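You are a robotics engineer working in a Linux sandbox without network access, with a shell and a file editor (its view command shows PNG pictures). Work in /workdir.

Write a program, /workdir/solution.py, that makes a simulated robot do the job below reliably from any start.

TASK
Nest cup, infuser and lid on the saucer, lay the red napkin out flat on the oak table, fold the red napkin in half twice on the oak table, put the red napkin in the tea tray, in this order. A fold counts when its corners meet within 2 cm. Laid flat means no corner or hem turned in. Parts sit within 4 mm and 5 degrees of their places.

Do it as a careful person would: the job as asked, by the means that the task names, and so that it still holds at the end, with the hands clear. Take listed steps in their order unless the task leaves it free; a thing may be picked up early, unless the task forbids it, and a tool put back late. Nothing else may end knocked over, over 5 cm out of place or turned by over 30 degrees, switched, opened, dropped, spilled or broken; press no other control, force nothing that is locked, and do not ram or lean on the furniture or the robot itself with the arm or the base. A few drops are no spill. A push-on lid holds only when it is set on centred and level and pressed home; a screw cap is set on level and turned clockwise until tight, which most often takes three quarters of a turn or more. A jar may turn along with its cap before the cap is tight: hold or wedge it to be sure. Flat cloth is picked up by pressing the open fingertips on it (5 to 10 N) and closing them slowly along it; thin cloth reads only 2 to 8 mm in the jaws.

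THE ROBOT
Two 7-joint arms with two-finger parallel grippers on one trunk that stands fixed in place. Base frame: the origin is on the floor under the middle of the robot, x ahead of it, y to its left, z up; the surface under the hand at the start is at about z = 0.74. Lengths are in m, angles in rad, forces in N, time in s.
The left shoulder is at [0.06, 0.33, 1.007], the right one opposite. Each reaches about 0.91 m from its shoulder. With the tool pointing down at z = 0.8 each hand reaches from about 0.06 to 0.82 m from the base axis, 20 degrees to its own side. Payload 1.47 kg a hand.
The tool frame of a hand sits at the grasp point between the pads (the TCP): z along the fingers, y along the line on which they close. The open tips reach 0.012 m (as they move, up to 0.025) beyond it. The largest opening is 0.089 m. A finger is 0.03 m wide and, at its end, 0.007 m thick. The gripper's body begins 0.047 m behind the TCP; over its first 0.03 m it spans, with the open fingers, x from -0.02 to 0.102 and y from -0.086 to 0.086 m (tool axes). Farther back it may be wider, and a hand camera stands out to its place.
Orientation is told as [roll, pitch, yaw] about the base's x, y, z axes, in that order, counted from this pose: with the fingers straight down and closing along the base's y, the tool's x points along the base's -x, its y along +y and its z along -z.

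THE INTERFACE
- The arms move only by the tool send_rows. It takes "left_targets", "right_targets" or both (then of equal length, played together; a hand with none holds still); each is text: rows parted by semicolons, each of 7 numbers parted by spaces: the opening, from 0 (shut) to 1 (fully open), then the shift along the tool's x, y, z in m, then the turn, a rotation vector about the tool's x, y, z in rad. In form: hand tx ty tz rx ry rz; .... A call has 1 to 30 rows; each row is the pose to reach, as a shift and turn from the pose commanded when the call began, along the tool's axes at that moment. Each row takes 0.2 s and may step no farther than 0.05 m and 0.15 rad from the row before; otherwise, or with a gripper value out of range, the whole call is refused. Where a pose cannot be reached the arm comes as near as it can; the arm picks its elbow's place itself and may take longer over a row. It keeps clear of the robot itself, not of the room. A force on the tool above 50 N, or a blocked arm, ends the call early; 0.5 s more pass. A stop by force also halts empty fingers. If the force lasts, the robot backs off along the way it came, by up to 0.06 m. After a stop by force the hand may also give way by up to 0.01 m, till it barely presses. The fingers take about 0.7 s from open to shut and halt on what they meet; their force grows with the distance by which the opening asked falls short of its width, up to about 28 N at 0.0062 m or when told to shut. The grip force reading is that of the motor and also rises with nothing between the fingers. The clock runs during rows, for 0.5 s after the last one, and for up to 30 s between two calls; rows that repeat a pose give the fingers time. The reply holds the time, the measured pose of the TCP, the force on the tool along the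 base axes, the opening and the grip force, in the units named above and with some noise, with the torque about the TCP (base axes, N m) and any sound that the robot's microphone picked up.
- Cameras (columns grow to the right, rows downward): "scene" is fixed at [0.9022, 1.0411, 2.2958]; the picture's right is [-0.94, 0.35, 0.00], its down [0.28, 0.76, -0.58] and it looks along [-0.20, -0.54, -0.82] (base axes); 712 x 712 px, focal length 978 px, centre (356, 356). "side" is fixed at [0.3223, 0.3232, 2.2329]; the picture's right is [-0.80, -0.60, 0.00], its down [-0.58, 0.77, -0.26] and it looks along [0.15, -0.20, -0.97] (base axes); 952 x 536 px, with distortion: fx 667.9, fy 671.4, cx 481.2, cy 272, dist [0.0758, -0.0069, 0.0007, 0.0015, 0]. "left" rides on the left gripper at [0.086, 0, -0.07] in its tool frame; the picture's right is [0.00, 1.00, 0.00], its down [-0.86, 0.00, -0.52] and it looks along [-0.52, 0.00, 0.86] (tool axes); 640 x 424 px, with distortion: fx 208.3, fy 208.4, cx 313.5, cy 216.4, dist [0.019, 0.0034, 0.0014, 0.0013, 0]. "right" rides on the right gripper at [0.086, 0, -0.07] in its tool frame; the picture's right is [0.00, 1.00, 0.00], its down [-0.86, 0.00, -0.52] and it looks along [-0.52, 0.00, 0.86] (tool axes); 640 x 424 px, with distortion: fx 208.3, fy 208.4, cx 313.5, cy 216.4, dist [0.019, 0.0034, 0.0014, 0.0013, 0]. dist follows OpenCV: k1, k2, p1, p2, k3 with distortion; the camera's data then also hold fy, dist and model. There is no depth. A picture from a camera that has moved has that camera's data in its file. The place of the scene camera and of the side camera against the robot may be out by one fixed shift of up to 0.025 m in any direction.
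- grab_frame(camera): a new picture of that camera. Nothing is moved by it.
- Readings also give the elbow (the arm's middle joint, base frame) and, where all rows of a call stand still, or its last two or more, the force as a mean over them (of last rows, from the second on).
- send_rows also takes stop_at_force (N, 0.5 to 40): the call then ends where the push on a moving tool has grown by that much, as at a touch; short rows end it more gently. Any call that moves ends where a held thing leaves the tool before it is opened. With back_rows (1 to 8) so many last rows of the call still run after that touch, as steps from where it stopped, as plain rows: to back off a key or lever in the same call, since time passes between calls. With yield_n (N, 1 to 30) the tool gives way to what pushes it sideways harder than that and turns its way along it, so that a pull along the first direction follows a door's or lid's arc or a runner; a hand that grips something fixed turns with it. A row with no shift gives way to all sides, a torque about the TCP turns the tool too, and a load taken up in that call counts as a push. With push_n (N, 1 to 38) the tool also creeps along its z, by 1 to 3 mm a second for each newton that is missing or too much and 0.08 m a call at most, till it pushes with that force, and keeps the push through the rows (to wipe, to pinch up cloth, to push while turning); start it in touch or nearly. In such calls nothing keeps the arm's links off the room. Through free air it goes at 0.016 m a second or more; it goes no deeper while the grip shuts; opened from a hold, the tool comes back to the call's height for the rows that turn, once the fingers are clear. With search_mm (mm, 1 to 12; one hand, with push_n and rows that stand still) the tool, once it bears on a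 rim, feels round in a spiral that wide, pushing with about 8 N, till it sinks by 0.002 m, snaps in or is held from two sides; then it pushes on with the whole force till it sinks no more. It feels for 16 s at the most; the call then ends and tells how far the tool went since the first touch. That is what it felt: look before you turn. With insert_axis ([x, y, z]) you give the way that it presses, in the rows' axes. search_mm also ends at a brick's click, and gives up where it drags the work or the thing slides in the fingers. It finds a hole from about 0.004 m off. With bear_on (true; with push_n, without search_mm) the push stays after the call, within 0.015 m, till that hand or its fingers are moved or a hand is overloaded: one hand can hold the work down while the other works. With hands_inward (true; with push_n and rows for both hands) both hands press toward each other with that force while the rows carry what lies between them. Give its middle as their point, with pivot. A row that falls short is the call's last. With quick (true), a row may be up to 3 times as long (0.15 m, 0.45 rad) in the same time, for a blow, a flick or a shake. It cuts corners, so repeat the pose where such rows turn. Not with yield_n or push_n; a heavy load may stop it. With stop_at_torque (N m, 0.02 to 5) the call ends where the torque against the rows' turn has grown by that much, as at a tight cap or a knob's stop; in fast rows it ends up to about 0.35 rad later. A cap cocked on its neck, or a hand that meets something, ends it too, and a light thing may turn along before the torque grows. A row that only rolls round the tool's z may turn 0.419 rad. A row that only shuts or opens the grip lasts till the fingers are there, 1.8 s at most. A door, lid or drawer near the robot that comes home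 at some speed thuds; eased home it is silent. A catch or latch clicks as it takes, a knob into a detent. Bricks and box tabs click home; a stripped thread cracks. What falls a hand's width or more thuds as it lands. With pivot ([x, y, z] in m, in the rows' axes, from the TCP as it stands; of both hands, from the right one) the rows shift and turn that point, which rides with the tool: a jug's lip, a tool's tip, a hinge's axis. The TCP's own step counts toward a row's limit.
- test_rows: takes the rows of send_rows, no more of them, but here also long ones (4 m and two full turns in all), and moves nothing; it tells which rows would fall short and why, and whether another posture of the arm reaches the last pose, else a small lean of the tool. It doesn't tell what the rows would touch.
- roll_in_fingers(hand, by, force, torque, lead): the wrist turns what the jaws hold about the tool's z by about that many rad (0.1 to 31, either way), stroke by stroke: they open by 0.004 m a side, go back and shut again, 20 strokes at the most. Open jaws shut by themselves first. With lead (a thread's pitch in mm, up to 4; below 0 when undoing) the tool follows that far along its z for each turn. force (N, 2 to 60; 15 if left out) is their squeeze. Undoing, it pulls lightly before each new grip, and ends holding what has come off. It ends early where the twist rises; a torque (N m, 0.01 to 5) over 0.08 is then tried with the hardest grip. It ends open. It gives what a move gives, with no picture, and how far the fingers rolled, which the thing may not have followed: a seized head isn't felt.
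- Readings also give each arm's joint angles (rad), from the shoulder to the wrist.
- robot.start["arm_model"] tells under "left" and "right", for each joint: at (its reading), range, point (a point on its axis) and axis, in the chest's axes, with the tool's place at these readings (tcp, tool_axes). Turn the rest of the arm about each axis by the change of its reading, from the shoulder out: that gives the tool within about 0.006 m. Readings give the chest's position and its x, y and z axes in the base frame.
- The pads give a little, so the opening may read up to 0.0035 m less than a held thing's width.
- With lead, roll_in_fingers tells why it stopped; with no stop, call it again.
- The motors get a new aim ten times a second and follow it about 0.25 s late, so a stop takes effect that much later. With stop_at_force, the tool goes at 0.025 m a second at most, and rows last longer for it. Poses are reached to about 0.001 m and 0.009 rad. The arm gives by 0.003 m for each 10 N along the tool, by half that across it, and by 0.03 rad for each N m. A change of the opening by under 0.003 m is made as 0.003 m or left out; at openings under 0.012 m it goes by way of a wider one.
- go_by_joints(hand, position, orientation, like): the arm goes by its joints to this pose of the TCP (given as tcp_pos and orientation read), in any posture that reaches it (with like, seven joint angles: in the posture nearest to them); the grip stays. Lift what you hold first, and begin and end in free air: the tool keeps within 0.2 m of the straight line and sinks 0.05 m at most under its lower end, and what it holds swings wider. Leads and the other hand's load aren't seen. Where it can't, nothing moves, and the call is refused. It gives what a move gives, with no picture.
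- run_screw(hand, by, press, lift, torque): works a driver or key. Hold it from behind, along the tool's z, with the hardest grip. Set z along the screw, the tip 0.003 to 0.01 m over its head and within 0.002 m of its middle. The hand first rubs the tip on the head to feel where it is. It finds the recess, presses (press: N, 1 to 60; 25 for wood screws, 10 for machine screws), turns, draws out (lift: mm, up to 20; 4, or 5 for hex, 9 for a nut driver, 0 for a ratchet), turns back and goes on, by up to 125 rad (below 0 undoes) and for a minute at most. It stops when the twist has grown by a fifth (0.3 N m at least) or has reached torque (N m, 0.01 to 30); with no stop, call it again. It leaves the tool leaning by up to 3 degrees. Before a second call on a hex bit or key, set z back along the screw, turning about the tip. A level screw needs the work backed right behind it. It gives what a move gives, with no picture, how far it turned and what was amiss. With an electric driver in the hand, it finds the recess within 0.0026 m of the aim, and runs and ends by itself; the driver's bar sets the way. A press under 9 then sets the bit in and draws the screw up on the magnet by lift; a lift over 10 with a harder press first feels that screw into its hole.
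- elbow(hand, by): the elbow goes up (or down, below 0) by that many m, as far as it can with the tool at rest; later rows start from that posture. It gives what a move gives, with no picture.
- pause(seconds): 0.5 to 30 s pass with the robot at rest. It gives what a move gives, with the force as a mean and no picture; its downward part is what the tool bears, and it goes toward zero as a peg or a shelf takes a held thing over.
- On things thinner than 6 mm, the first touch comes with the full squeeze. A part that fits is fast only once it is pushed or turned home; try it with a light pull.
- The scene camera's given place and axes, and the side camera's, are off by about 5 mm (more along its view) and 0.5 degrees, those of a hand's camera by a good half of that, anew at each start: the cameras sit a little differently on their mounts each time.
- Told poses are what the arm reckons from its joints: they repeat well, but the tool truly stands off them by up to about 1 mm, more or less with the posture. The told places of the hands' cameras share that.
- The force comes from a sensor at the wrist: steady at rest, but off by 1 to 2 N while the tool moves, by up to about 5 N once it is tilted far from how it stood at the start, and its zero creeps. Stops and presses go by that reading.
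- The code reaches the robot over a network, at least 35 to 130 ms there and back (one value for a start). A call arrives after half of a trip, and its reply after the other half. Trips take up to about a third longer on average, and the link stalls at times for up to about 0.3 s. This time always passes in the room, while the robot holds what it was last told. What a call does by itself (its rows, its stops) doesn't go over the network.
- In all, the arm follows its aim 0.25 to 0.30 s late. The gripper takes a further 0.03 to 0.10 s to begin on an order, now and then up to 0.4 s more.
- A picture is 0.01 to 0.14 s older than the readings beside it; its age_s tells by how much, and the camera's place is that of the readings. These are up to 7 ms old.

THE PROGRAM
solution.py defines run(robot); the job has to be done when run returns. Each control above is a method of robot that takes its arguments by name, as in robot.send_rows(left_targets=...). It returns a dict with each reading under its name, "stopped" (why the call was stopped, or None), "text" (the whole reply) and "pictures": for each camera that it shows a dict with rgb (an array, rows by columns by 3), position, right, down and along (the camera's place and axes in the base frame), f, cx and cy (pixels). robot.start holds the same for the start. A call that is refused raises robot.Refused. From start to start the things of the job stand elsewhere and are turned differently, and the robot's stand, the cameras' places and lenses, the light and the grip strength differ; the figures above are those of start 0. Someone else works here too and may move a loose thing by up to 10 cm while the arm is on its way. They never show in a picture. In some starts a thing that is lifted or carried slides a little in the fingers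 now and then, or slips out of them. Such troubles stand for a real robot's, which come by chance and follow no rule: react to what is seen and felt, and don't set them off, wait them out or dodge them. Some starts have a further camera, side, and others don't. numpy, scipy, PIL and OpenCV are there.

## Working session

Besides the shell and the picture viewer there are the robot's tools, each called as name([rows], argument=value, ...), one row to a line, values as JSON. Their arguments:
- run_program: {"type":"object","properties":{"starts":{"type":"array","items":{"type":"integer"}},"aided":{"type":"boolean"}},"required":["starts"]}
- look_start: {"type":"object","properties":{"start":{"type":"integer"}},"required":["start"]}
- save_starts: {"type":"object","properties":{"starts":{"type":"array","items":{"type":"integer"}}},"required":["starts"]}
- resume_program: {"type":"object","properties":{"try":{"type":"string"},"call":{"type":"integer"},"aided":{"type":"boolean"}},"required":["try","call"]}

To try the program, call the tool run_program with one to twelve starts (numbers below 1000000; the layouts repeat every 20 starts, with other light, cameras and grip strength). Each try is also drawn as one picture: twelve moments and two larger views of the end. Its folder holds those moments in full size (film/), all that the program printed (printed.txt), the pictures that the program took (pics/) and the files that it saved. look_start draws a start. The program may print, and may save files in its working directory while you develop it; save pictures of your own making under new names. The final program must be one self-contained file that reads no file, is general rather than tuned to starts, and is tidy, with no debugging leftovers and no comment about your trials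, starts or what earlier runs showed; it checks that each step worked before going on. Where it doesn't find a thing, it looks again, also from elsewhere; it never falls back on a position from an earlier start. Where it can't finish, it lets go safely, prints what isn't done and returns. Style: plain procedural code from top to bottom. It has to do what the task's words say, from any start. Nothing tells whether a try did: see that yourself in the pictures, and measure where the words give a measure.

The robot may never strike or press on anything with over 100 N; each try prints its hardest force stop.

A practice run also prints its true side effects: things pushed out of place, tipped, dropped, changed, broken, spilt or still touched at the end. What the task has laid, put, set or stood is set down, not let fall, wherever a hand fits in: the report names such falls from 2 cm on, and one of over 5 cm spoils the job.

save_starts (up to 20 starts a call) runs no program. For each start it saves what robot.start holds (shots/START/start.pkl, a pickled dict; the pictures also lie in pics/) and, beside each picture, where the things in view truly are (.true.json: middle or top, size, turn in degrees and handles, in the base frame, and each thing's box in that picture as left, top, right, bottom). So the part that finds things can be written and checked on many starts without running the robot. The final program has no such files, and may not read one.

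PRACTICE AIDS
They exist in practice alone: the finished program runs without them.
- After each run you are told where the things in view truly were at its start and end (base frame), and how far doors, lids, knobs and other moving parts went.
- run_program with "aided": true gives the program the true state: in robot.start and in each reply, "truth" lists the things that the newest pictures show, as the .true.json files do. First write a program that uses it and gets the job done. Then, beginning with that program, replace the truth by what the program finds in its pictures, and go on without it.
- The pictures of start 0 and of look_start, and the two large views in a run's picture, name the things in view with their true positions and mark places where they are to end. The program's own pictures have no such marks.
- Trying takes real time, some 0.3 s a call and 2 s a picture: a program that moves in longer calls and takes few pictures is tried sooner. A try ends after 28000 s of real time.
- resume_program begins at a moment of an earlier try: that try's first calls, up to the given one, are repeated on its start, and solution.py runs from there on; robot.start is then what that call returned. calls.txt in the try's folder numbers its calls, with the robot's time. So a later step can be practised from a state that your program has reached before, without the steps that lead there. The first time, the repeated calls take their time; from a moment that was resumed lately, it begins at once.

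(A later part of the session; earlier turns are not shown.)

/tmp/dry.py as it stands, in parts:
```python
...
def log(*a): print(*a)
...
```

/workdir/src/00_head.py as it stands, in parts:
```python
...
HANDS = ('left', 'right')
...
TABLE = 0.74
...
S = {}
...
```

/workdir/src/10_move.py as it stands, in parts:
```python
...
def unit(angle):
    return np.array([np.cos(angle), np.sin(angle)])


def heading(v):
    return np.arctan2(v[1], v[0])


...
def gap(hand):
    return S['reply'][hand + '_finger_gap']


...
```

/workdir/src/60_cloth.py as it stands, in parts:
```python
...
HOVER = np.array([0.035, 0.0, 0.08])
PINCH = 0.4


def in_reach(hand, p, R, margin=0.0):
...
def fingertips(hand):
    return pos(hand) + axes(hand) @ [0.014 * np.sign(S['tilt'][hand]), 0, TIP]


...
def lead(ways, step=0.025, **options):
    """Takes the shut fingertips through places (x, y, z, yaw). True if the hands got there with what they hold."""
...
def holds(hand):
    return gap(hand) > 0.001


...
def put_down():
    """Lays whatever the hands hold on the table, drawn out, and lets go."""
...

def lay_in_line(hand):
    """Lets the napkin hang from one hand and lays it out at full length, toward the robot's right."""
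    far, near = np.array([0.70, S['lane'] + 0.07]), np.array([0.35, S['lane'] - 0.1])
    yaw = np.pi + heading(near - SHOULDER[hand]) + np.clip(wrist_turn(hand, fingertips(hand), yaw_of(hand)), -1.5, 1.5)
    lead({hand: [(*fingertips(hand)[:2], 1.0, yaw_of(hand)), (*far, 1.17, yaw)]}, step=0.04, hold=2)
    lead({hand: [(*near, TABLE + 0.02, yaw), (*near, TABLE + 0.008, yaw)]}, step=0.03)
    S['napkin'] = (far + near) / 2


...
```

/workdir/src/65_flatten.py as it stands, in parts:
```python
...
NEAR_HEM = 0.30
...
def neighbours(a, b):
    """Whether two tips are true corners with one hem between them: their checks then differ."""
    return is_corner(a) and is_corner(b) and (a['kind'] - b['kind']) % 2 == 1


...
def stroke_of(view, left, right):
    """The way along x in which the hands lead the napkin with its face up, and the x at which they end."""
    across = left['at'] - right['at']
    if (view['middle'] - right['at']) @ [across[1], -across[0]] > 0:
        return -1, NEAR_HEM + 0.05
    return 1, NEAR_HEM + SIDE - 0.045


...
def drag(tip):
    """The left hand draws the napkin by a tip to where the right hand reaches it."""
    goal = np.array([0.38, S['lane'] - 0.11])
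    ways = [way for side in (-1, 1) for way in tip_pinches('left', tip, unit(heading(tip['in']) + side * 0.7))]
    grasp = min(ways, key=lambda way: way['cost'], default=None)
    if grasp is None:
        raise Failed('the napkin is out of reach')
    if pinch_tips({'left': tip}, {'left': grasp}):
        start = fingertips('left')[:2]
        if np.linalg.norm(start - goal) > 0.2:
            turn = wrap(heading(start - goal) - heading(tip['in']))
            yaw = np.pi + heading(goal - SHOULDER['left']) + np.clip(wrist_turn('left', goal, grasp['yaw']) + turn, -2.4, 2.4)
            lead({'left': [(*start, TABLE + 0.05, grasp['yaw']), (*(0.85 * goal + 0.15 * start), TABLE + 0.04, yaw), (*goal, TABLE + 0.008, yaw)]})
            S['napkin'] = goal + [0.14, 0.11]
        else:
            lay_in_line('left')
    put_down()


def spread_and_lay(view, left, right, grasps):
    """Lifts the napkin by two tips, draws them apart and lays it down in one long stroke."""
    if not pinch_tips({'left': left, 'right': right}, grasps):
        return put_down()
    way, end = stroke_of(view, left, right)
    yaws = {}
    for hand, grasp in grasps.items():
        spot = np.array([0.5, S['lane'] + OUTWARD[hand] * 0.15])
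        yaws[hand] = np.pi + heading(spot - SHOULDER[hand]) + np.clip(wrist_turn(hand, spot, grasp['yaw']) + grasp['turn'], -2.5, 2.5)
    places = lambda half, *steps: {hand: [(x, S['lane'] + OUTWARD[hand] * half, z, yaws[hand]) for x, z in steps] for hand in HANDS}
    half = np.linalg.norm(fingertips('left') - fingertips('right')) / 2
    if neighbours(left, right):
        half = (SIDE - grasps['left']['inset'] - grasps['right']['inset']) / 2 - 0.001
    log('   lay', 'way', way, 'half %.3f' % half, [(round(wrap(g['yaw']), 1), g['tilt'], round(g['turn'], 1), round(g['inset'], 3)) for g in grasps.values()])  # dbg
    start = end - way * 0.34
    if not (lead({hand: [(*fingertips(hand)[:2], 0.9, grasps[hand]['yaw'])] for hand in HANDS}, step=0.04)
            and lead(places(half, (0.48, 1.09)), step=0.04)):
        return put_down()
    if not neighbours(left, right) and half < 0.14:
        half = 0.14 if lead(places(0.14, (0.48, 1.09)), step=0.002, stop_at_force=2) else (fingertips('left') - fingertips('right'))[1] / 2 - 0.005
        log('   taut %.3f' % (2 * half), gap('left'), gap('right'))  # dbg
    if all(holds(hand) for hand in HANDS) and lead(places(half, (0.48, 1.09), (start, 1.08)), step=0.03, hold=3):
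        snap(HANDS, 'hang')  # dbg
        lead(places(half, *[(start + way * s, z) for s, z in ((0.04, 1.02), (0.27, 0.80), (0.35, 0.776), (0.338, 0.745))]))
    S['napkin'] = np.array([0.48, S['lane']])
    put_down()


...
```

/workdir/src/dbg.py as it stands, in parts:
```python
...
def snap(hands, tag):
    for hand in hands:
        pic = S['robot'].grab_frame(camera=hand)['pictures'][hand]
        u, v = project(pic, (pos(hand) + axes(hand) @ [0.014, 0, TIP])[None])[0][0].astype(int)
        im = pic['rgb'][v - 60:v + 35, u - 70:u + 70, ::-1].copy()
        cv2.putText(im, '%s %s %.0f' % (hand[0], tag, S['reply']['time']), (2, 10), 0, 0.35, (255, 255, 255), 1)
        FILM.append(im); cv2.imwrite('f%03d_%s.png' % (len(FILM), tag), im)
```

```bash
cd /workdir; cat src/35_see_cloth.py src/50_survey.py src/dbg.py exp/hem.py exp/n1.py exp/c7.py
```

```text
# ---------------------------------------------------------------- seeing the napkin

RES = 0.001
PERIOD = 0.0298
SLIVER = 0.0035
TRUE_CORNER = 0.8


def disc(radius):
    n = 2 * int(round(radius / RES)) + 1
    return cv2.getStructuringElement(cv2.MORPH_ELLIPSE, (n, n))


def local_mean(values, where, width):
    small = lambda image: cv2.GaussianBlur(cv2.resize(np.float32(image), None, fx=0.125, fy=0.125, interpolation=cv2.INTER_AREA), (0, 0), width / RES / 8)
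    mean = (small(values * where) + 1e-4 * np.median(values[where])) / (small(where) + 1e-4)
    return cv2.resize(mean, values.shape[::-1])


def map_cloth(pic, middle, reach, z=TABLE + 0.001):
    """A map of the table round middle with the napkin's outline, or None if the napkin is not there."""
    n = int(2 * reach / RES) // 8 * 8
    corner = np.asarray(middle[:2]) - reach
    free = np.zeros(pic['rgb'].shape[:2], np.uint8)
    free[2:int(pic['cy']) + 28, 2:-2] = 1
    seen = topview(pic, corner, (n, n), RES, z, free) > 0
    top = cv2.GaussianBlur(topview(pic, corner, (n, n), RES, z).astype(np.float32), (0, 0), 1) + 8
    redness, yellowness = np.log(top[..., 0] / top[..., 1]), np.log(top[..., 1] / top[..., 2])
    table = seen & (corner[1] + RES * np.arange(n) < S['edge'] + 0.004)
    if table.sum() < 5000:
        return None
    dye = redness - yellowness
    red = cv2.morphologyEx(np.uint8(table & (dye > np.percentile(dye[table], 10) + 0.65)), cv2.MORPH_OPEN, disc(0.002))
    count, label, stats, _ = cv2.connectedComponentsWithStats(cv2.dilate(red, disc(0.02)))
    if red.sum() < 300:
        return None
    red &= label == 1 + stats[1:, cv2.CC_STAT_AREA].argmax()
    away = cv2.distanceTransform(1 - red, cv2.DIST_L2, 3) * RES
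    core = cv2.morphologyEx(red, cv2.MORPH_CLOSE, disc(0.012)) > 0
    ring, pale = table & (away > 0.03) & (away < 0.08), core & (away > 0.003)
    if ring.sum() < 300 or pale.sum() < 100:
        return None
    low, high = local_mean(yellowness, pale, 0.05), local_mean(yellowness, ring, 0.03)
    cover = np.clip(np.maximum((high - yellowness) / np.maximum(high - low, 0.08),
                               (dye - local_mean(dye, ring, 0.03)) / 1.0), 0, 1) * table * (away < 0.032)
    mask = cv2.morphologyEx(np.uint8((cover > 0.5) | (cv2.erode(np.uint8(core), disc(0.003)) > 0)), cv2.MORPH_OPEN, disc(0.002))
    outline = max(cv2.findContours(mask, cv2.RETR_EXTERNAL, cv2.CHAIN_APPROX_NONE)[0], key=cv2.contourArea)
    mask = cv2.drawContours(mask * 0, [outline], 0, 1, -1)
    outline = corner + RES * outline[:, 0, ::-1]
    if np.sum(outline[:, 0] * np.roll(outline[:, 1], -1) - outline[:, 1] * np.roll(outline[:, 0], -1)) < 0:
        outline = outline[::-1]
    return {'corner': corner, 'mask': np.float32(mask), 'seen': np.float32(seen), 'outline': outline, 'red': np.clip(redness, -1, 1.5),
            'area': mask.sum() * RES ** 2, 'middle': corner + RES * np.argwhere(mask).mean(0),
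            'whole': bool(seen[cv2.dilate(mask, disc(0.006)) > 0].all()), 'top': top}


def sample(view, layer, pts):
    ij = np.float32((pts - view['corner']) / RES).reshape(-1, pts.shape[-2], 2)
    return cv2.remap(view[layer], ij[..., 1], ij[..., 0], cv2.INTER_LINEAR).reshape(pts.shape[:-1])


def fit_corner(view, tip, inward):
    """Fits a corner of the napkin, hems and checks, near a tip of the outline: place, way in, kind and match."""
    steps = np.arange(0.0015, 0.046, 0.003)
    u, v = (g.ravel() for g in np.meshgrid(steps, steps))
    weight = np.exp(-(u + v) / 0.05)
    stripe = lambda t: np.tanh(2 * np.sin(2 * np.pi * (t - SLIVER) / PERIOD))
    patterns = np.array([(a * stripe(u) + 1.6) * (b * stripe(v) + 1.6) for a, b in ((1, 1), (1, -1), (-1, -1), (-1, 1))])
    patterns -= np.average(patterns, 1, weight)[:, None]
    patterns *= weight / np.sqrt((patterns ** 2) @ weight)[:, None]
    rim = np.arange(0.004, 0.036, 0.004)
    inner = np.array([np.r_[rim, rim * 0 + 0.0035], np.r_[rim * 0 + 0.0035, rim]])
    outer = np.array([np.r_[rim - 0.004, rim * 0 - 0.004, -0.003], np.r_[rim * 0 - 0.004, rim - 0.004, -0.003]])
    shifts = np.stack(np.meshgrid(*[np.arange(-0.0075, 0.008, 0.0015)] * 2), -1).reshape(-1, 1, 2)
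    best = {'match': -1}
    for way in heading(inward) + np.radians(np.arange(-24, 25, 4)):
        hems = np.array([unit(way - np.pi / 4), unit(way + np.pi / 4)])
        red = sample(view, 'red', tip + shifts + np.c_[u, v] @ hems)
        red -= np.average(red, 1, weight)[:, None]
        likeness = red @ patterns.T / np.sqrt((red ** 2) @ weight + 1e-3)[:, None]
        shape = sample(view, 'mask', tip + shifts + inner.T @ hems).mean(1) - sample(view, 'mask', tip + shifts + outer.T @ hems).mean(1)
        match = likeness * np.clip(shape, 0, 1)[:, None]
        i, kind = np.unravel_index(match.argmax(), match.shape)
        if match[i, kind] > best['match']:
            best = {'at': tip + shifts[i, 0], 'in': unit(way), 'kind': int(kind), 'match': float(match[i, kind])}
    return best


def weave(view, xy):
    """The direction of the checks round a place, up to quarter turns."""
    steps = np.arange(-0.021, 0.022, 0.002)
    pts = xy + np.stack(np.meshgrid(steps, steps, indexing='ij'), -1)
    gx, gy = np.gradient(sample(view, 'red', pts))
    slope = (gx + 1j * gy) * cv2.erode(sample(view, 'mask', pts), np.ones((5, 5)))
    return np.angle((slope ** 4 / (np.abs(slope) ** 2 + 1e-6)).sum()) / 4


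def find_tips(view):
    """The tips of the outline. A tip's match is high where it is a true corner that lies flat."""
    outline = view['outline']
    length = np.r_[0, np.cumsum(np.linalg.norm(np.diff(outline, axis=0, append=outline[:1]), axis=1))]
    along = np.arange(0, length[-1], 0.002)
    pts = np.stack([np.interp(along, length[:-1], outline[:, k], period=length[-1]) for k in (0, 1)], -1)
    ahead, behind = (sum(np.roll(pts, -side * k, 0) - pts for k in range(4, 16)) for side in (1, -1))
    angle = (heading(behind.T) - heading(ahead.T)) % (2 * np.pi)
    tips = []
    for i in np.argsort(angle):
        if angle[i] > 2.4 or len(tips) > 11:
            break
        near = np.arange(i - 8, i + 9) % len(pts)
        if angle[i] <= angle[near].min() and sample(view, 'seen', pts[i] + 0.006 * unit(np.arange(6)).T).min() > 0.5:
            inward = unit(heading(ahead[i]) + angle[i] / 2)
            tip = fit_corner(view, pts[i], inward)
            if tip['match'] < TRUE_CORNER:
                tip.update({'at': pts[i], 'in': inward})
            if all(np.linalg.norm(tip['at'] - other['at']) > 0.012 for other in tips):
                tips.append(dict(tip, angle=angle[i], weave=weave(view, pts[i] + 0.03 * inward)))
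    return tips

# ---------------------------------------------------------------- looking round

PARK = {'left': np.array([0.42, 0.46, 1.10]), 'right': np.array([0.45, -0.36, 1.10])}
TRAY_VIEWS = [(0.58, -0.25, 1.10), (0.60, -0.08, 1.06), (0.60, -0.42, 1.06), (0.45, -0.25, 1.06)]


def go(hand, p, R):
    """Goes to a pose through free air, by the joints if it is far or turned much."""
    turn = Rotation.from_matrix(axes(hand).T @ R).magnitude()
    if (turn > 0.8 or np.linalg.norm(p - pos(hand)) > 0.25) and min(p[2], pos(hand)[2]) > 0.9 and jump(hand, p, R):
        return True
    return move(hand, p, R=R)


def park(hand):
    if pos(hand)[2] < 0.95:
        move(hand, at(pos(hand), 0.96))
    jump(hand, PARK[hand], tool()) or move(hand, PARK[hand], R=tool())


def calibrate(hand, poses):
    """Measures where the hand's camera truly sits, from its own fingertips in front of the light table."""
    brightest = 0
    for p, R in poses:
        go(hand, p, R)
        pic = look(hand)
        brightest = np.maximum(brightest, pic['rgb'])
        shift = camera_shift(dict(pic, rgb=brightest), pos(hand), axes(hand))
        log('shift', hand, shift)  # dbg
        if shift is not None:
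            S['shift'][hand] = shift
            return


def survey():
    """Finds the tray and the free strip of table beside it."""
    grip(HANDS, 1.0)
    if pos('right')[1] < -0.4:
        move('right', PARK['right'])
    park('left')
    calibrate('right', [(np.array([x, y, 0.98]), tool(np.pi / 2)) for x, y in ((0.58, 0.02), (0.62, 0.04), (0.55, 0.0))])
    for view in TRAY_VIEWS:
        go('right', np.array(view), tool())
        middle, angle, score = find_tray(look('right'))
        if score > 0.5:
            break
    else:
        raise Failed('the tea tray is not found')
    S['tray'], S['tray way'] = middle, unit(angle)
    for x, y in ((0.60, 0.36), (0.62, 0.48), (0.58, 0.28)):
        go('left', np.array([x, y, 1.08]), tool())
        S['edge'] = find_left_edge(look('left'))
        if S['edge']:
            break
    else:
        raise Failed("the table's edge is not found")
    calibrate('left', [(np.array([x, S['edge'] - dy, 0.91]), tool()) for x, dy in ((0.52, 0.2), (0.6, 0.19), (0.55, 0.23))])
    park('left')
    log('tray', middle, np.degrees(angle), score, 'edge', S['edge'])  # dbg

import time, pickle
T0 = time.time()
np.set_printoptions(precision=4, suppress=True, linewidth=220)
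def log(*a):
    with open('log.txt', 'a') as f:
        print('%6.1f %4.0f' % (S['reply']['time'], time.time() - T0), *a, file=f)
def save(hand, pic):
    S['n'] = S.get('n', 0) + 1
    with open('shots.txt', 'a') as f:
        print(S['n'], hand, S['reply']['time'], *S['shift'][hand], file=f)
def truth(name, cam='scene'):
    for t in S['robot'].grab_frame(camera=cam).get('truth', []):
        if name in t['name'] and 'centre' in t: return t
def true_log(name, cam, tag=''):
    if 'truth' not in S['robot'].start: return
    t = truth(name, cam)
    if t: log('   TRUE', tag, name, {k: v for k, v in t.items() if k in ('centre', 'tilt', 'foot_top_z', 'own_corners', 'lies_open', 'top_z')})
    return t

def show(v, text=''):
    t = true_log('napkin', 'scene')
    im = np.uint8(np.clip(v['top'] - 8, 0, 255))[::-1, ::-1].copy(); n = im.shape[0]
    P = lambda p: (int(round(n - 1 - (p[1] - v['corner'][1]) / RES)), int(round(n - 1 - (p[0] - v['corner'][0]) / RES)))
    for p in v['outline'][::3]: im[P(p)[1], P(p)[0]] = (0, 0, 255)
    for p in (t['own_corners'] if t else ()): cv2.circle(im, P(p), 6, (0, 255, 255), 2)
    for k in v.get('tips', ()):
        cv2.line(im, P(k['at']), P(k['at'] + 0.02 * k['in']), (0, 255, 0) if k['match'] > 0.75 else (255, 0, 255) if 'known' in k else (0, 0, 0), 2)
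        q = P(k['at'] - 0.018 * k['in']); cv2.putText(im, '%d' % (k['match'] * 100), (q[0] - 12, q[1] + 5), 0, 0.6, (0, 0, 0), 2)
    c = P((v['outline'].min(0) + v['outline'].max(0)) / 2); h = 220
    im = np.pad(im, ((h, h), (h, h), (0, 0)))[c[1]:c[1] + 2 * h, c[0]:c[0] + 2 * h].copy()
    S['v'] = S.get('v', 0) + 1
    cv2.putText(im, '%d t%.0f A%.2f %s %s' % (S['v'], S['reply']['time'], v['area'] / SIDE ** 2, t and t['lies_open'], text), (3, 432), 0, 0.7, (255, 255, 255), 2)
    cv2.imwrite('v%02d.jpg' % S['v'], im[:, :, ::-1])
import os
def ticket(name):
    for k in range(100):
        try:
            os.mkdir('/tmp/tk_%s_%d' % (name, k)); return k
        except FileExistsError: pass
def setup(robot, edge=0.54, lane=0.25, stack=(0.49, -0.45), tray=(0.481, -0.357, 23)):
    begin(robot); S.update(edge=edge, lane=lane, stack=np.array(stack), tray=np.array(tray[:2])); S['tray way'] = unit(np.radians(tray[2]))
    for h in HANDS:
        if gap(h) < 0.012: S['opening'][h] = 0.0
def tc(cam='scene'):
    return np.array(truth('napkin', cam)['own_corners'])

import traceback
def guarded(f, *a):
    try:
        return f(*a)
    except Failed as e:
        print('FAILED', e); log('FAILED', e)
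    except Exception as e:
        print('CRASH', repr(e)[:100]); log(traceback.format_exc())

FILM = []
def snap(hands, tag):
    for hand in hands:
        pic = S['robot'].grab_frame(camera=hand)['pictures'][hand]
        u, v = project(pic, (pos(hand) + axes(hand) @ [0.014, 0, TIP])[None])[0][0].astype(int)
        im = pic['rgb'][v - 60:v + 35, u - 70:u + 70, ::-1].copy()
        cv2.putText(im, '%s %s %.0f' % (hand[0], tag, S['reply']['time']), (2, 10), 0, 0.35, (255, 255, 255), 1)
        FILM.append(im); cv2.imwrite('f%03d_%s.png' % (len(FILM), tag), im)
def grab_hem(cl, cr, inward, flap=0.034):
    """pinch two corners with the ridge along the hem between them"""
    u = unit(heading(cl - cr)); poses = {}
    for hand, c in (('left', cl), ('right', cr)):
        xy = c + flap * inward - OUTWARD[hand] * 0.013 * u
        g = min(pinches(hand, xy, u), key=lambda w: w['cost'])
        S['tilt'][hand] = g['tilt']; poses[hand] = g['pose']
        S['held'][hand] = dict(g, flap=np.sign(-inward @ g['pose'][1][:2, 1]), end=np.sign(OUTWARD[hand] * u @ g['pose'][1][:2, 0]))
        go(hand, at(g['pose'][0], 0.93), g['pose'][1])
    ok = pinch(poses)
    yaws = {h: yaw_of(h) for h in HANDS}
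    return lambda *steps: {hand: [(x, S['lane'] + OUTWARD[hand] * 0.1525, z, yaws[hand]) for x, z in steps] for hand in HANDS}
def lay(places, way, end, h=1.08):
    start = end - way * 0.355
    lead(places((0.48, h), (start, h)), step=0.03, hold=3)
    lead(places(*[(start + way * s, z) for s, z in ((0.04, h - 0.06), (0.26, 0.80), (0.325, 0.776))]))
    lead(places(*[(start + way * s, z) for s, z in ((0.322, 0.745), (0.355, 0.744))]), step=0.008)
def sides(c):
    return np.linalg.norm(c - np.roll(c, 1, 0), axis=1)
def job(robot):
    begin(robot)
    S['rounds'] = 6
    survey()
    S['stack'] = find_in_tray('saucer')
    choose_lane()
    log('lane', S['lane'], S['tray side'], S['edge'])
    global flat_corners
    old = flat_corners
    flat_corners = lambda view: log('FLAT') if old(view) is not None else None
    try:
        lay_flat()
    except Failed as e:
        print('FAILED', e); look_at_napkin()
def run(robot):
    guarded(job, robot)
def job(robot):
    setup(robot, 0.39, 0.1, (0.336, -0.42))
    for k in range(4):
        c = tc(); log(sides(c))
        places = grab_hem(c[2][:2], c[1][:2], np.array([1.0, 0]))
        lead(places((0.33, 0.9)))
        lay(places, -1, 0.33); unpinch(HANDS)
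        look_at_napkin()
    log(sides(tc()))
def run(robot):
    guarded(job, robot)
```

```bash
cd /workdir; python - <<'E'
import re
p='src/65_flatten.py'; s=open(p).read()
old=s[s.index("    start = end - way * 0.34\n"):s.index("    S['napkin'] = np.array([0.48, S['lane']])")]
new='''    start = end - way * 0.355
    if not (lead({hand: [(*fingertips(hand)[:2], 0.9, grasps[hand]['yaw'])] for hand in HANDS}, step=0.04)
            and lead(places(half, (0.48, 1.09)), step=0.04)):
        return put_down()
    if not neighbours(left, right) and half < 0.14:
        half = 0.14 if lead(places(0.14, (0.48, 1.09)), step=0.002, stop_at_force=2) else (fingertips('left') - fingertips('right'))[1] / 2 - 0.005
        log('   taut %.3f' % (2 * half), gap('left'), gap('right'))  # dbg
    if all(holds(hand) for hand in HANDS) and lead(places(half, (0.48, 1.09), (start, 1.08)), step=0.03, hold=3):
        snap(HANDS, 'hang')  # dbg
        if lead(places(half, *[(start + way * s, z) for s, z in ((0.04, 1.02), (0.26, 0.80), (0.325, 0.776))])):
            lead(places(half, (end - way * SKIM, TABLE + 0.005), (end, TABLE + 0.004)), step=0.008)
'''
s=s.replace(old,new)
s=s.replace("return -1, NEAR_HEM + 0.05","return -1, NEAR_HEM + 0.035")
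s=s.replace("""            lead({'left': [(*start, TABLE + 0.05, grasp['yaw']), (*(0.85 * goal + 0.15 * start), TABLE + 0.04, yaw), (*goal, TABLE + 0.008, yaw)]})
""","""            lead({'left': [(*start, TABLE + 0.05, grasp['yaw']), (*(goal + SKIM * unit(heading(start - goal))), TABLE + 0.04, yaw)]})
            skim('left', goal, yaw)
""")
open(p,'w').write(s)
p='src/60_cloth.py'; s=open(p).read()
s=s.replace("PINCH = 0.4\n","PINCH = 0.4\nSKIM = 0.033\n")
s=s.replace("""    lead({hand: [(*near, TABLE + 0.02, yaw), (*near, TABLE + 0.008, yaw)]}, step=0.03)
""","""    if lead({hand: [(*(near + SKIM * unit(heading(far - near))), TABLE + 0.04, yaw)]}, step=0.03):
        skim(hand, near, yaw)
""")
s=s.replace("def lay_in_line(hand):",'''def skim(hand, goal, yaw):
    """Lowers the hand straight down and draws the cloth along the table for the last bit, which keeps its hem out."""
    lead({hand: [(*fingertips(hand)[:2], TABLE + 0.006, yaw), (*goal, TABLE + 0.005, yaw)]}, step=0.008)


def lay_in_line(hand):''')
open(p,'w').write(s)
E
tools/b.sh exp/n1.py; cat /tmp/dry.py | head -50; cat tools/lg.sh tools/vs.py
```

```text
built
import sys,glob,json; sys.path.insert(0,'/workdir/tools')
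from pl import load
src=open('/workdir/solution.py').read(); exec(src)
def log(*a): print(*a)
for n in (0,2,4,7):
    T=json.load(open(f'/workdir/runs/035_start{n}/truth.json')); t=[t for t in T if 'napkin' in t['name']][0]
    S['edge']=[x for x in T if x['name']=='oak table'][0]['top'][1]+0.625
    S['lane']=0.2;S['tried']=[];S['stack']=np.array([0.5,-0.4])
    p=load(sorted(glob.glob(f'/workdir/runs/035_start{n}/pics/0*_left.png'))[1])
    v=map_cloth(p,[0.58,0.3],0.34); v['tips']=find_tips(v); t0=time.time()
    print(flat_corners(v)); l,r,g=choose_tips(v); print(l and l['at'],r['at'],g and [(x['yaw'],x['tilt']) for x in g.values()],time.time()-t0)
    print(min(tip_pinches('left', r, r['in']), key=lambda way: way['cost']))
#!/bin/bash
# lg.sh RUN [exclude-regex] : compact logs
cd /workdir; for d in $(ls -d runs/$1_start* | sort -t t -k3 -n); do echo "== ${d##*_}"; grep -vE "TRUE|shift|tray|find |${2:-zzzz}" $d/log.txt | sed -E 's/stopped in row [0-9]+ //; s/np.float64//g; s/array//g; s/ +/ /g; s/[()]//g' | cut -c1-${3:-130}; done
# sheet of the napkin views of a run: vs.py RUN size cols [first [starts...]]
import sys,glob,cv2,numpy as np
run,size,cols=sys.argv[1],int(sys.argv[2]),int(sys.argv[3]); first=int(sys.argv[4]) if len(sys.argv)>4 else 0
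ds=sorted(glob.glob('/workdir/runs/%s_start*'%run),key=lambda d:int(d.split('start')[-1]))
if len(sys.argv)>5: ds=[d for d in ds if d.split('start')[-1] in sys.argv[5:]]
rows=[]
for d in ds:
    fs=sorted(glob.glob(d+'/v*.jpg'))[first:]
    if len(ds)>1: fs=fs[:cols]
    ims=[cv2.resize(cv2.imread(f),(size,size),interpolation=cv2.INTER_AREA) for f in fs]
    if not ims: continue
    cv2.putText(ims[0],d.split('/')[-1],(2,12),0,0.45,(255,255,255),1)
    while len(ims)%cols: ims.append(ims[0]*0)
    rows+=[np.hstack(ims[i:i+cols]) for i in range(0,len(ims),cols)]
cv2.imwrite('/workdir/view/m.png',np.vstack(rows))
```

run_program(starts=[0,2,4,7,10,16], aided=true)

```text
start 0: the program ran to its end; ended at 307 s after 183 calls; force stops 0; side effects: none; picture: runs/057_start0/film.png
truly, at the start (base frame, m): green cup middle [0.584, -0.339, 0.783], turned -108.0 degrees; steel infuser middle [0.48, -0.305, 0.777], turned -108.0 degrees; green lid middle [0.563, -0.227, 0.761], turned -108.0 degrees; red napkin middle [0.708, 0.429, 0.758], its own corners [[0.748, 0.464, 0.741], [0.803, 0.397, 0.744], [0.682, 0.284, 0.741], [0.596, 0.501, 0.741]], 32% lying open; oak table top [0.674, -0.085, 0.74], turned 90.0 degrees; tea tray top [0.538, -0.303, 0.746], turned 72.0 degrees; tea tray middle [0.538, -0.303, 0.751], turned 72.0 degrees; saucer middle [0.49, -0.453, 0.752], turned -108.0 degrees
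truly, at the end (base frame, m): green cup middle [0.584, -0.339, 0.783], turned -108.0 degrees; steel infuser middle [0.48, -0.305, 0.777], turned -108.0 degrees; green lid middle [0.563, -0.227, 0.761], turned -108.0 degrees; red napkin middle [0.471, 0.202, 0.741], its own corners [[0.639, 0.373, 0.741], [0.638, 0.037, 0.744], [0.307, 0.039, 0.749], [0.306, 0.369, 0.741]], 100% lying open; oak table top [0.674, -0.085, 0.74], turned 90.0 degrees; tea tray top [0.538, -0.303, 0.746], turned 72.0 degrees; saucer middle [0.49, -0.453, 0.752], turned -108.0 degrees; tea tray middle [0.538, -0.303, 0.751], turned 72.0 degrees
FAILED the napkin does not lie flat

start 2: the program ran to its end; ended at 334 s after 196 calls; force stops 0; side effects: none; picture: runs/057_start2/film.png
truly, at the start (base frame, m): green cup middle [0.485, -0.415, 0.783], turned -157.0 degrees; steel infuser middle [0.441, -0.314, 0.777], turned -157.0 degrees; green lid middle [0.555, -0.325, 0.761], turned -157.0 degrees; red napkin middle [0.663, 0.242, 0.758], its own corners [[0.692, 0.284, 0.741], [0.76, 0.246, 0.742], [0.719, 0.116, 0.741], [0.548, 0.272, 0.745]], 32% lying open; oak table top [0.624, -0.235, 0.74], turned 90.0 degrees; tea tray top [0.481, -0.357, 0.746], turned 23.0 degrees; tea tray middle [0.481, -0.357, 0.751], turned 23.0 degrees; saucer middle [0.336, -0.42, 0.752], turned -157.0 degrees
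truly, at the end (base frame, m): green cup middle [0.485, -0.415, 0.783], turned -157.0 degrees; steel infuser middle [0.441, -0.314, 0.777], turned -157.0 degrees; green lid middle [0.555, -0.325, 0.761], turned -157.0 degrees; red napkin middle [0.448, 0.103, 0.741], its own corners [[0.556, 0.273, 0.741], [0.555, -0.064, 0.741], [0.285, -0.067, 0.741], [0.284, 0.268, 0.743]], 91% lying open; oak table top [0.624, -0.235, 0.74], turned 90.0 degrees; tea tray top [0.481, -0.357, 0.746], turned 23.0 degrees; tea tray middle [0.481, -0.357, 0.751], turned 23.0 degrees; saucer middle [0.336, -0.42, 0.752], turned -157.0 degrees
FAILED the napkin does not lie flat

start 4: the program ran to its end; ended at 299 s after 181 calls; force stops 0; side effects: none; picture: runs/057_start4/film.png
truly, at the start (base frame, m): green cup middle [0.538, -0.135, 0.783], turned 17.0 degrees; steel infuser middle [0.571, -0.24, 0.777], turned 17.0 degrees; green lid middle [0.459, -0.218, 0.761], turned 17.0 degrees; red napkin middle [0.672, 0.414, 0.755], its own corners [[0.716, 0.432, 0.742], [0.757, 0.375, 0.741], [0.666, 0.261, 0.741], [0.569, 0.518, 0.741]], 36% lying open; oak table top [0.674, -0.085, 0.74], turned 90.0 degrees; tea tray top [0.535, -0.194, 0.746], turned -163.0 degrees; tea tray middle [0.535, -0.194, 0.751], turned -163.0 degrees; saucer middle [0.686, -0.146, 0.752], turned 17.0 degrees
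truly, at the end (base frame, m): green cup middle [0.538, -0.135, 0.783], turned 17.0 degrees; steel infuser middle [0.571, -0.24, 0.777], turned 17.0 degrees; green lid middle [0.459, -0.218, 0.761], turned 17.0 degrees; red napkin middle [0.47, 0.249, 0.741], its own corners [[0.637, 0.419, 0.741], [0.638, 0.083, 0.741], [0.303, 0.079, 0.741], [0.302, 0.415, 0.741]], 100% lying open; oak table top [0.674, -0.085, 0.74], turned 90.0 degrees; tea tray top [0.535, -0.194, 0.746], turned -163.0 degrees; tea tray middle [0.535, -0.194, 0.751], turned -163.0 degrees
FAILED the napkin does not lie flat

start 7: the program ran to its end; ended at 269 s after 155 calls; force stops 0; side effects: none; picture: runs/057_start7/film.png
truly, at the start (base frame, m): green cup middle [0.436, -0.163, 0.783], turned 116.0 degrees; steel infuser middle [0.535, -0.115, 0.777], turned 116.0 degrees; green lid middle [0.529, -0.229, 0.761], turned 116.0 degrees; red napkin middle [0.588, 0.434, 0.76], its own corners [[0.614, 0.461, 0.741], [0.67, 0.45, 0.776], [0.641, 0.376, 0.747], [0.487, 0.445, 0.741]], 24% lying open; oak table top [0.624, -0.085, 0.74], turned 90.0 degrees; tea tray top [0.494, -0.157, 0.746], turned -64.0 degrees; saucer middle [0.425, -0.014, 0.752], turned 116.0 degrees
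truly, at the end (base frame, m): green cup middle [0.436, -0.163, 0.783], turned 116.0 degrees; steel infuser middle [0.535, -0.115, 0.777], turned 116.0 degrees; green lid middle [0.529, -0.229, 0.761], turned 116.0 degrees; red napkin middle [0.525, 0.296, 0.746], its own corners [[0.645, 0.465, 0.742], [0.497, 0.215, 0.758], [0.514, 0.244, 0.741], [0.38, 0.351, 0.743]], 56% lying open; oak table top [0.624, -0.085, 0.74], turned 90.0 degrees; tea tray top [0.494, -0.157, 0.746], turned -64.0 degrees; tea tray middle [0.494, -0.157, 0.751], turned -64.0 degrees
FAILED the napkin does not lie flat

start 10: the program ran to its end; ended at 306 s after 185 calls; force stops 0; side effects: none; picture: runs/057_start10/film.png
truly, at the start (base frame, m): green cup middle [0.55, -0.225, 0.783], turned 9.0 degrees; steel infuser middle [0.567, -0.333, 0.777], turned 9.0 degrees; green lid middle [0.46, -0.295, 0.761], turned 9.0 degrees; red napkin middle [0.658, 0.286, 0.76], its own corners [[0.709, 0.285, 0.741], [0.733, 0.219, 0.741], [0.632, 0.209, 0.741], [0.619, 0.426, 0.741]], 28% lying open; oak table top [0.674, -0.185, 0.74], turned 90.0 degrees; tea tray top [0.539, -0.282, 0.746], turned -171.0 degrees; tea tray middle [0.539, -0.282, 0.751], turned -171.0 degrees; saucer middle [0.695, -0.257, 0.752], turned 9.0 degrees
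truly, at the end (base frame, m): green cup middle [0.55, -0.225, 0.783], turned 9.0 degrees; steel infuser middle [0.567, -0.333, 0.777], turned 9.0 degrees; green lid middle [0.46, -0.295, 0.761], turned 9.0 degrees; red napkin middle [0.483, 0.122, 0.741], its own corners [[0.676, 0.26, 0.741], [0.606, -0.042, 0.741], [0.291, -0.019, 0.741], [0.344, 0.31, 0.747]], 99% lying open; oak table top [0.674, -0.185, 0.74], turned 90.0 degrees; tea tray top [0.539, -0.282, 0.746], turned -171.0 degrees; tea tray middle [0.539, -0.282, 0.751], turned -171.0 degrees; saucer middle [0.695, -0.257, 0.752], turned 9.0 degrees
FAILED the napkin does not lie flat

start 16: the program ran to its end; ended at 291 s after 182 calls; force stops 0; side effects: none; picture: runs/057_start16/film.png
truly, at the start (base frame, m): green cup middle [0.439, -0.069, 0.783], turned 75.0 degrees; steel infuser middle [0.545, -0.098, 0.777], turned 75.0 degrees; green lid middle [0.466, -0.18, 0.761], turned 75.0 degrees; red napkin middle [0.625, 0.385, 0.756], its own corners [[0.659, 0.438, 0.74], [0.722, 0.393, 0.747], [0.698, 0.253, 0.741], [0.494, 0.433, 0.741]], 34% lying open; oak table top [0.624, -0.085, 0.74], turned 90.0 degrees; tea tray top [0.487, -0.103, 0.746], turned -105.0 degrees; tea tray middle [0.487, -0.103, 0.751], turned -105.0 degrees; saucer middle [0.529, 0.049, 0.752], turned 75.0 degrees
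truly, at the end (base frame, m): green cup middle [0.439, -0.069, 0.783], turned 75.0 degrees; steel infuser middle [0.545, -0.098, 0.777], turned 75.0 degrees; green lid middle [0.466, -0.18, 0.761], turned 75.0 degrees; red napkin middle [0.449, 0.35, 0.742], its own corners [[0.55, 0.52, 0.741], [0.555, 0.183, 0.741], [0.33, 0.191, 0.741], [0.279, 0.51, 0.741]], 85% lying open; oak table top [0.624, -0.085, 0.74], turned 90.0 degrees; tea tray top [0.487, -0.103, 0.746], turned -105.0 degrees; tea tray middle [0.487, -0.103, 0.751], turned -105.0 degrees
FAILED the napkin does not lie flat
```

```bash
cd /workdir; python tools/vs.py 057 250 7; tools/lg.sh 057 "close look|pinched" 120
```

```text
== start0
 22.8 26 lane 0.20391520801662855 -0.04608479198337144 0.54
 30.5 37 drag [0.5919, 0.5208], 0.9, 0 [0.6815, 0.2851], 0.52, 0
 62.6 132 flat? [0.317 0.1934 0.0471 0.4346] area 0.0862 out -0.0233 0.2162 [0.85, 0.95, 0.72, 0.84]
 62.6 132 pair [0.716 , 0.3081], 0.84, 2 [0.6685, 0.0724], 0.95, 1
 80.1 174 lay way 1 half 0.152 [-1.8, 0, 0.2, 0.013, -1.6, -0.2, 0.0, 0.013]
 111.0 282 flat? [0.3275 0.3337 0.3329 0.3011] area 0.1080 out -0.0221 0.0162 [0.94, 0.94, 0.96, 0.83]
 111.0 282 pair [0.6393, 0.3711], 0.96, 2 [0.6378, 0.0374], 0.94, 1
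 127.9 319 lay way 1 half 0.152 [-1.6, 0, 0.0, 0.013, -1.5, 0, -0.1, 0.013]
 158.4 414 flat? [0.3298 0.334 0.2837 0.3342] area 0.1089 out -0.0057 0.0382 [0.92, 0.96, 0.96, 0.83]
 158.4 414 pair [0.6382, 0.3707], 0.96, 2 [0.6353, 0.0367], 0.96, 1
 180.4 463 lay way 1 half 0.152 [-1.6, 0, -0.0, 0.013, -1.6, 0, 0.0, 0.013]
 210.1 565 flat? [0.3323 0.3335 0.3329 0.3334] area 0.1116 out -0.0055 0.0052 [0.93, 0.96, 0.96, 0.93]
 210.1 565 FLAT
 210.1 565 pair [0.6373, 0.3696], 0.96, 2 [0.6377, 0.0361], 0.96, 1
 227.1 596 lay way 1 half 0.152 [-1.6, 0, 0.0, 0.013, -1.6, 0, 0.0, 0.013]
 257.0 704 flat? [0.3328 0.3318 0.3326 0.3317] area 0.1114 out -0.0057 0.0058 [0.93, 0.96, 0.95, 0.91]
 257.0 704 FLAT
 257.0 704 pair [0.6381, 0.3688], 0.95, 2 [0.636, 0.037], 0.96, 1
 274.6 745 lay way 1 half 0.152 [-1.6, 0, 0.0, 0.013, -1.6, 0, 0.0, 0.013]
== start2
 24.3 27 lane 0.10312152867043795 -0.14687847132956205 0.392
 29.2 33 pair [0.5445, 0.2702], 0.97, 3 [0.7146, 0.1167], 0.94, 0
 52.1 92 lay way -1 half 0.134 [1.8, 0, -0.3, 0.013, -1.6, -0.65, -1.6, 0.051]
 82.9 205 pair [0.2815, 0.2485], 0.94, 3 [ 0.3145, -0.0836], 0.92, 0
 104.2 261 lay way -1 half 0.152 [1.7, 0, -0.1, 0.013, -1.5, 0, -0.1, 0.013]
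 131.3 358 pair [0.6128, 0.2879], 0.97, 2 [ 0.6292, -0.0374], 0.96, 1
 152.4 402 lay way 1 half 0.152 [1.6, 0, -0.1, 0.013, -1.5, 0, -0.1, 0.013]
 183.1 501 flat? [0.3319 0.3277 0.3035 0.3332] area 0.1036 out -0.0133 0.0042 [0.9, 0.94, 0.89, 0.97]
 183.1 501 pair [0.3013, 0.2624], 0.97, 3 [ 0.3035, -0.0708], 0.9, 0
 208.3 571 lay way -1 half 0.152 [1.6, 0, -0.0, 0.013, -1.5, 0, -0.0, 0.013]
 235.6 669 flat? [0.305 0.3309 0.3034 0.3327] area 0.1004 out -0.0051 0.0043 [0.95, 0.83, 0.86, 0.96]
 235.6 669 pair [0.2853, 0.2699], 0.96, 3 [ 0.2814, -0.0628], 0.95, 0
 252.8 708 lay way -1 half 0.152 [1.5, 0, 0.0, 0.013, -1.6, 0, 0.0, 0.013]
 281.6 817 flat? [0.302 0.33 0.3037 0.3333] area 0.1002 out -0.0053 0.0035 [0.96, 0.85, 0.88, 0.95]
 281.6 817 pair [0.2818, 0.2689], 0.95, 3 [ 0.2825, -0.0644], 0.96, 0
 303.4 880 lay way -1 half 0.152 [1.6, 0, -0.1, 0.013, -1.5, 0, -0.0, 0.013]
== start4
 21.0 24 lane 0.2497112558246079 -0.0002887441753920833 0.55
 25.1 30 drag [0.567 , 0.5107], 0.79, 3 [0.6659, 0.2622], 0.94, 0
 54.0 111 pair [0.4629, 0.4347], 0.88, 3 [0.3295, 0.1386], 0.86, 0
 74.9 162 lay way -1 half 0.152 [-2.2, 0, 0.6, 0.013, -1.7, 0, 0.1, 0.013]
 101.9 256 pair [0.6077, 0.432 ], 0.92, 2 [0.6168, 0.1047], 0.95, 1
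 118.5 295 lay way 1 half 0.152 [-1.6, 0, -0.0, 0.013, -1.5, 0, -0.0, 0.013]
 149.4 400 flat? [0.3327 0.3345 0.3325 0.3261] area 0.1115 out -0.0033 0.0055 [0.9, 0.97, 0.96, 0.91]
 149.4 400 FLAT
 149.4 400 pair [0.6387, 0.418 ], 0.96, 2 [0.6378, 0.0836], 0.97, 1
 168.1 444 lay way 1 half 0.152 [-1.6, 0, 0.0, 0.013, -1.6, 0, 0.0, 0.013]
 198.9 546 flat? [0.3353 0.3354 0.3319 0.3289] area 0.1122 out -0.0037 0.0059 [0.89, 0.94, 0.96, 0.93]
 198.9 546 FLAT
 198.9 546 pair [0.6378, 0.4189], 0.96, 2 [0.6373, 0.0835], 0.94, 1
 223.0 602 lay way 1 half 0.152 [-1.6, 0, -0.0, 0.013, -1.6, 0, -0.0, 0.013]
 252.9 708 flat? [0.3336 0.334 0.3186 0.3346] area 0.1114 out -0.0063 0.0130 [0.91, 0.96, 0.96, 0.78]
 252.9 708 pair [0.637 , 0.4222], 0.96, 2 [0.6375, 0.0882], 0.96, 1
 267.7 742 lay way 1 half 0.152 [-1.6, 0, 0.0, 0.013, -1.6, 0, -0.0, 0.013]
== start7
 21.8 26 lane 0.3242805289927732 0.1085610579855464 0.54
 26.2 33 drag [0.4705, 0.4504], 0.9, 0 [0.6209, 0.3403], 0.65, 0
 51.5 98 drag [0.466 , 0.4478], 0.85, 0 [0.5116, 0.3306], 0.58, 0
 83.9 211 pair [0.6213, 0.2781], 0.86, 1 [0.4729, 0.1943], 0.59, 0
 100.4 257 lay way 1 half 0.084 [3.1, 0, 1.6, 0.013, -1.8, -0.35, 0.5, 0.035]
 110.1 302 stop: left hand: the force on the tool changed by as muc {'left': [0.4808, 0.4323, 1.1153], 'right': [0.477 ,
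 110.1 302 taut 0.205 0.002 0.0016
 134.8 394 drag [0.3421, 0.3799], 0.96, 2 [0.63 , 0.4303], 0.71, 1
 171.0 508 pair [0.3135, 0.3496], 0.96, 2 [0.4946, 0.3003], 0.79, 3
 192.8 583 lay way 1 half 0.078 [-2.9, 0, -1.8, 0.013, -1.0, -0.65, -2.2, 0.035]
 206.1 652 taut 0.280 0.002 0.0023
 231.2 751 pair [0.634 , 0.4758], 0.72, 2 [0.353 , 0.3253], 0.75, 3
 250.5 803 stop: right hand: the held thing left the tool; the comma {'left': [0.6156, 0.4563, 0.7741], 'right': [0.3749
== start10
 22.2 26 lane 0.1307814185406958 -0.1192185814593042 0.44
 27.0 32 drag [0.6182, 0.4251], 0.8, 3 [0.7311, 0.2208], 0.39, 1
 61.6 151 pair [0.5746, 0.2242], 0.97, 3 [ 0.4083, -0.0412], 0.87, 2
 82.0 213 lay way 1 half 0.152 [1.5, 0, 0.1, 0.013, -2.5, 0, 1.0, 0.013]
 111.8 322 pair [0.6449, 0.2819], 0.57, 3 [0.364 , 0.1409], 0.95, 0
 129.0 358 lay way -1 half 0.142 [-2.6, 0, 1.1, 0.035, -2.7, 0, 1.1, 0.013]
 158.3 449 flat? [0.3295 0.3136 0.3179 0.3155] area 0.1051 out -0.0075 0.0114 [0.95, 0.88, 0.96, 0.76]
 158.3 449 pair [0.6313, 0.281 ], 0.96, 2 [ 0.6099, -0.0319], 0.88, 1
 175.1 478 lay way 1 half 0.152 [1.5, 0, 0.1, 0.013, -1.6, 0, 0.0, 0.013]
 204.8 575 flat? [0.3255 0.3048 0.3342 0.3313] area 0.1093 out -0.0051 0.0253 [0.96, 0.74, 0.96, 0.87]
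 204.8 575 pair [0.302 , 0.2854], 0.87, 3 [ 0.3155, -0.0456], 0.96, 0
 225.5 626 lay way -1 half 0.152 [1.7, 0, -0.1, 0.013, -1.5, 0, -0.0, 0.013]
 253.4 725 pair [0.278 , 0.2718], 0.62, 3 [ 0.284 , -0.0341], 0.95, 0
 273.2 777 lay way -1 half 0.142 [2.6, 0, -0.5, 0.035, -1.6, 0, 0.0, 0.013]
 287.6 839 stop: left hand: the held thing left the tool; the comman {'left': [0.3425, 0.2718, 0.7703], 'right': [ 0.341
== start16
 22.2 25 lane 0.3472252669155972 0.1524505338311944 0.542
 26.7 31 drag [0.4959, 0.4341], 0.96, 3 [0.6952, 0.2552], 0.57, 0
 58.4 123 pair [0.4512, 0.4457], 0.97, 3 [0.3892, 0.2152], 0.73, 0
 75.5 162 lay way -1 half 0.096 [-2.1, 0, 0.5, 0.013, -2.9, 0, 0.3, 0.035]
 84.7 200 stop: left hand: the force on the tool changed by as muc {'left': [0.4792, 0.4844, 1.1147], 'right': [0.4751, 
 84.7 200 taut 0.264 0.0021 0.0021
 108.4 281 flat? [0.2959 0.3293 0.3351 0.3316] area 0.1058 out -0.0174 0.0125 [0.8, 0.96, 0.97, 0.95]
 108.4 281 pair [0.621 , 0.5031], 0.97, 2 [0.6142, 0.1739], 0.96, 1
 125.1 318 lay way 1 half 0.152 [-1.6, 0, -0.0, 0.013, -1.6, -0.35, 0.0, 0.013]
 153.3 408 flat? [0.3305 0.3317 0.3345 0.3291] area 0.1112 out -0.0045 0.0044 [0.92, 0.96, 0.97, 0.96]
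 153.3 408 FLAT
 153.3 408 pair [0.304 , 0.5155], 0.96, 3 [0.308 , 0.1864], 0.92, 0
 169.8 442 lay way -1 half 0.152 [-1.5, 0, -0.0, 0.013, -1.5, 0, -0.0, 0.013]
 196.3 540 flat? [0.3043 0.3349 0.3055 0.3265] area 0.0979 out -0.0182 0.0066 [0.94, 0.84, 0.87, 0.96]
 196.3 540 pair [0.2848, 0.516 ], 0.96, 3 [0.2848, 0.1895], 0.94, 0
 213.8 582 lay way -1 half 0.152 [-1.6, 0, -0.0, 0.013, -1.7, 0, 0.1, 0.013]
 240.9 688 flat? [0.3037 0.3358 0.3048 0.3321] area 0.1014 out -0.0035 0.0029 [0.96, 0.83, 0.89, 0.95]
 240.9 688 pair [0.2853, 0.518 ], 0.95, 3 [0.285 , 0.1859], 0.96, 0
 262.4 749 lay way -1 half 0.152 [-1.5, 0, -0.0, 0.013, -1.6, 0, -0.0, 0.013]
```

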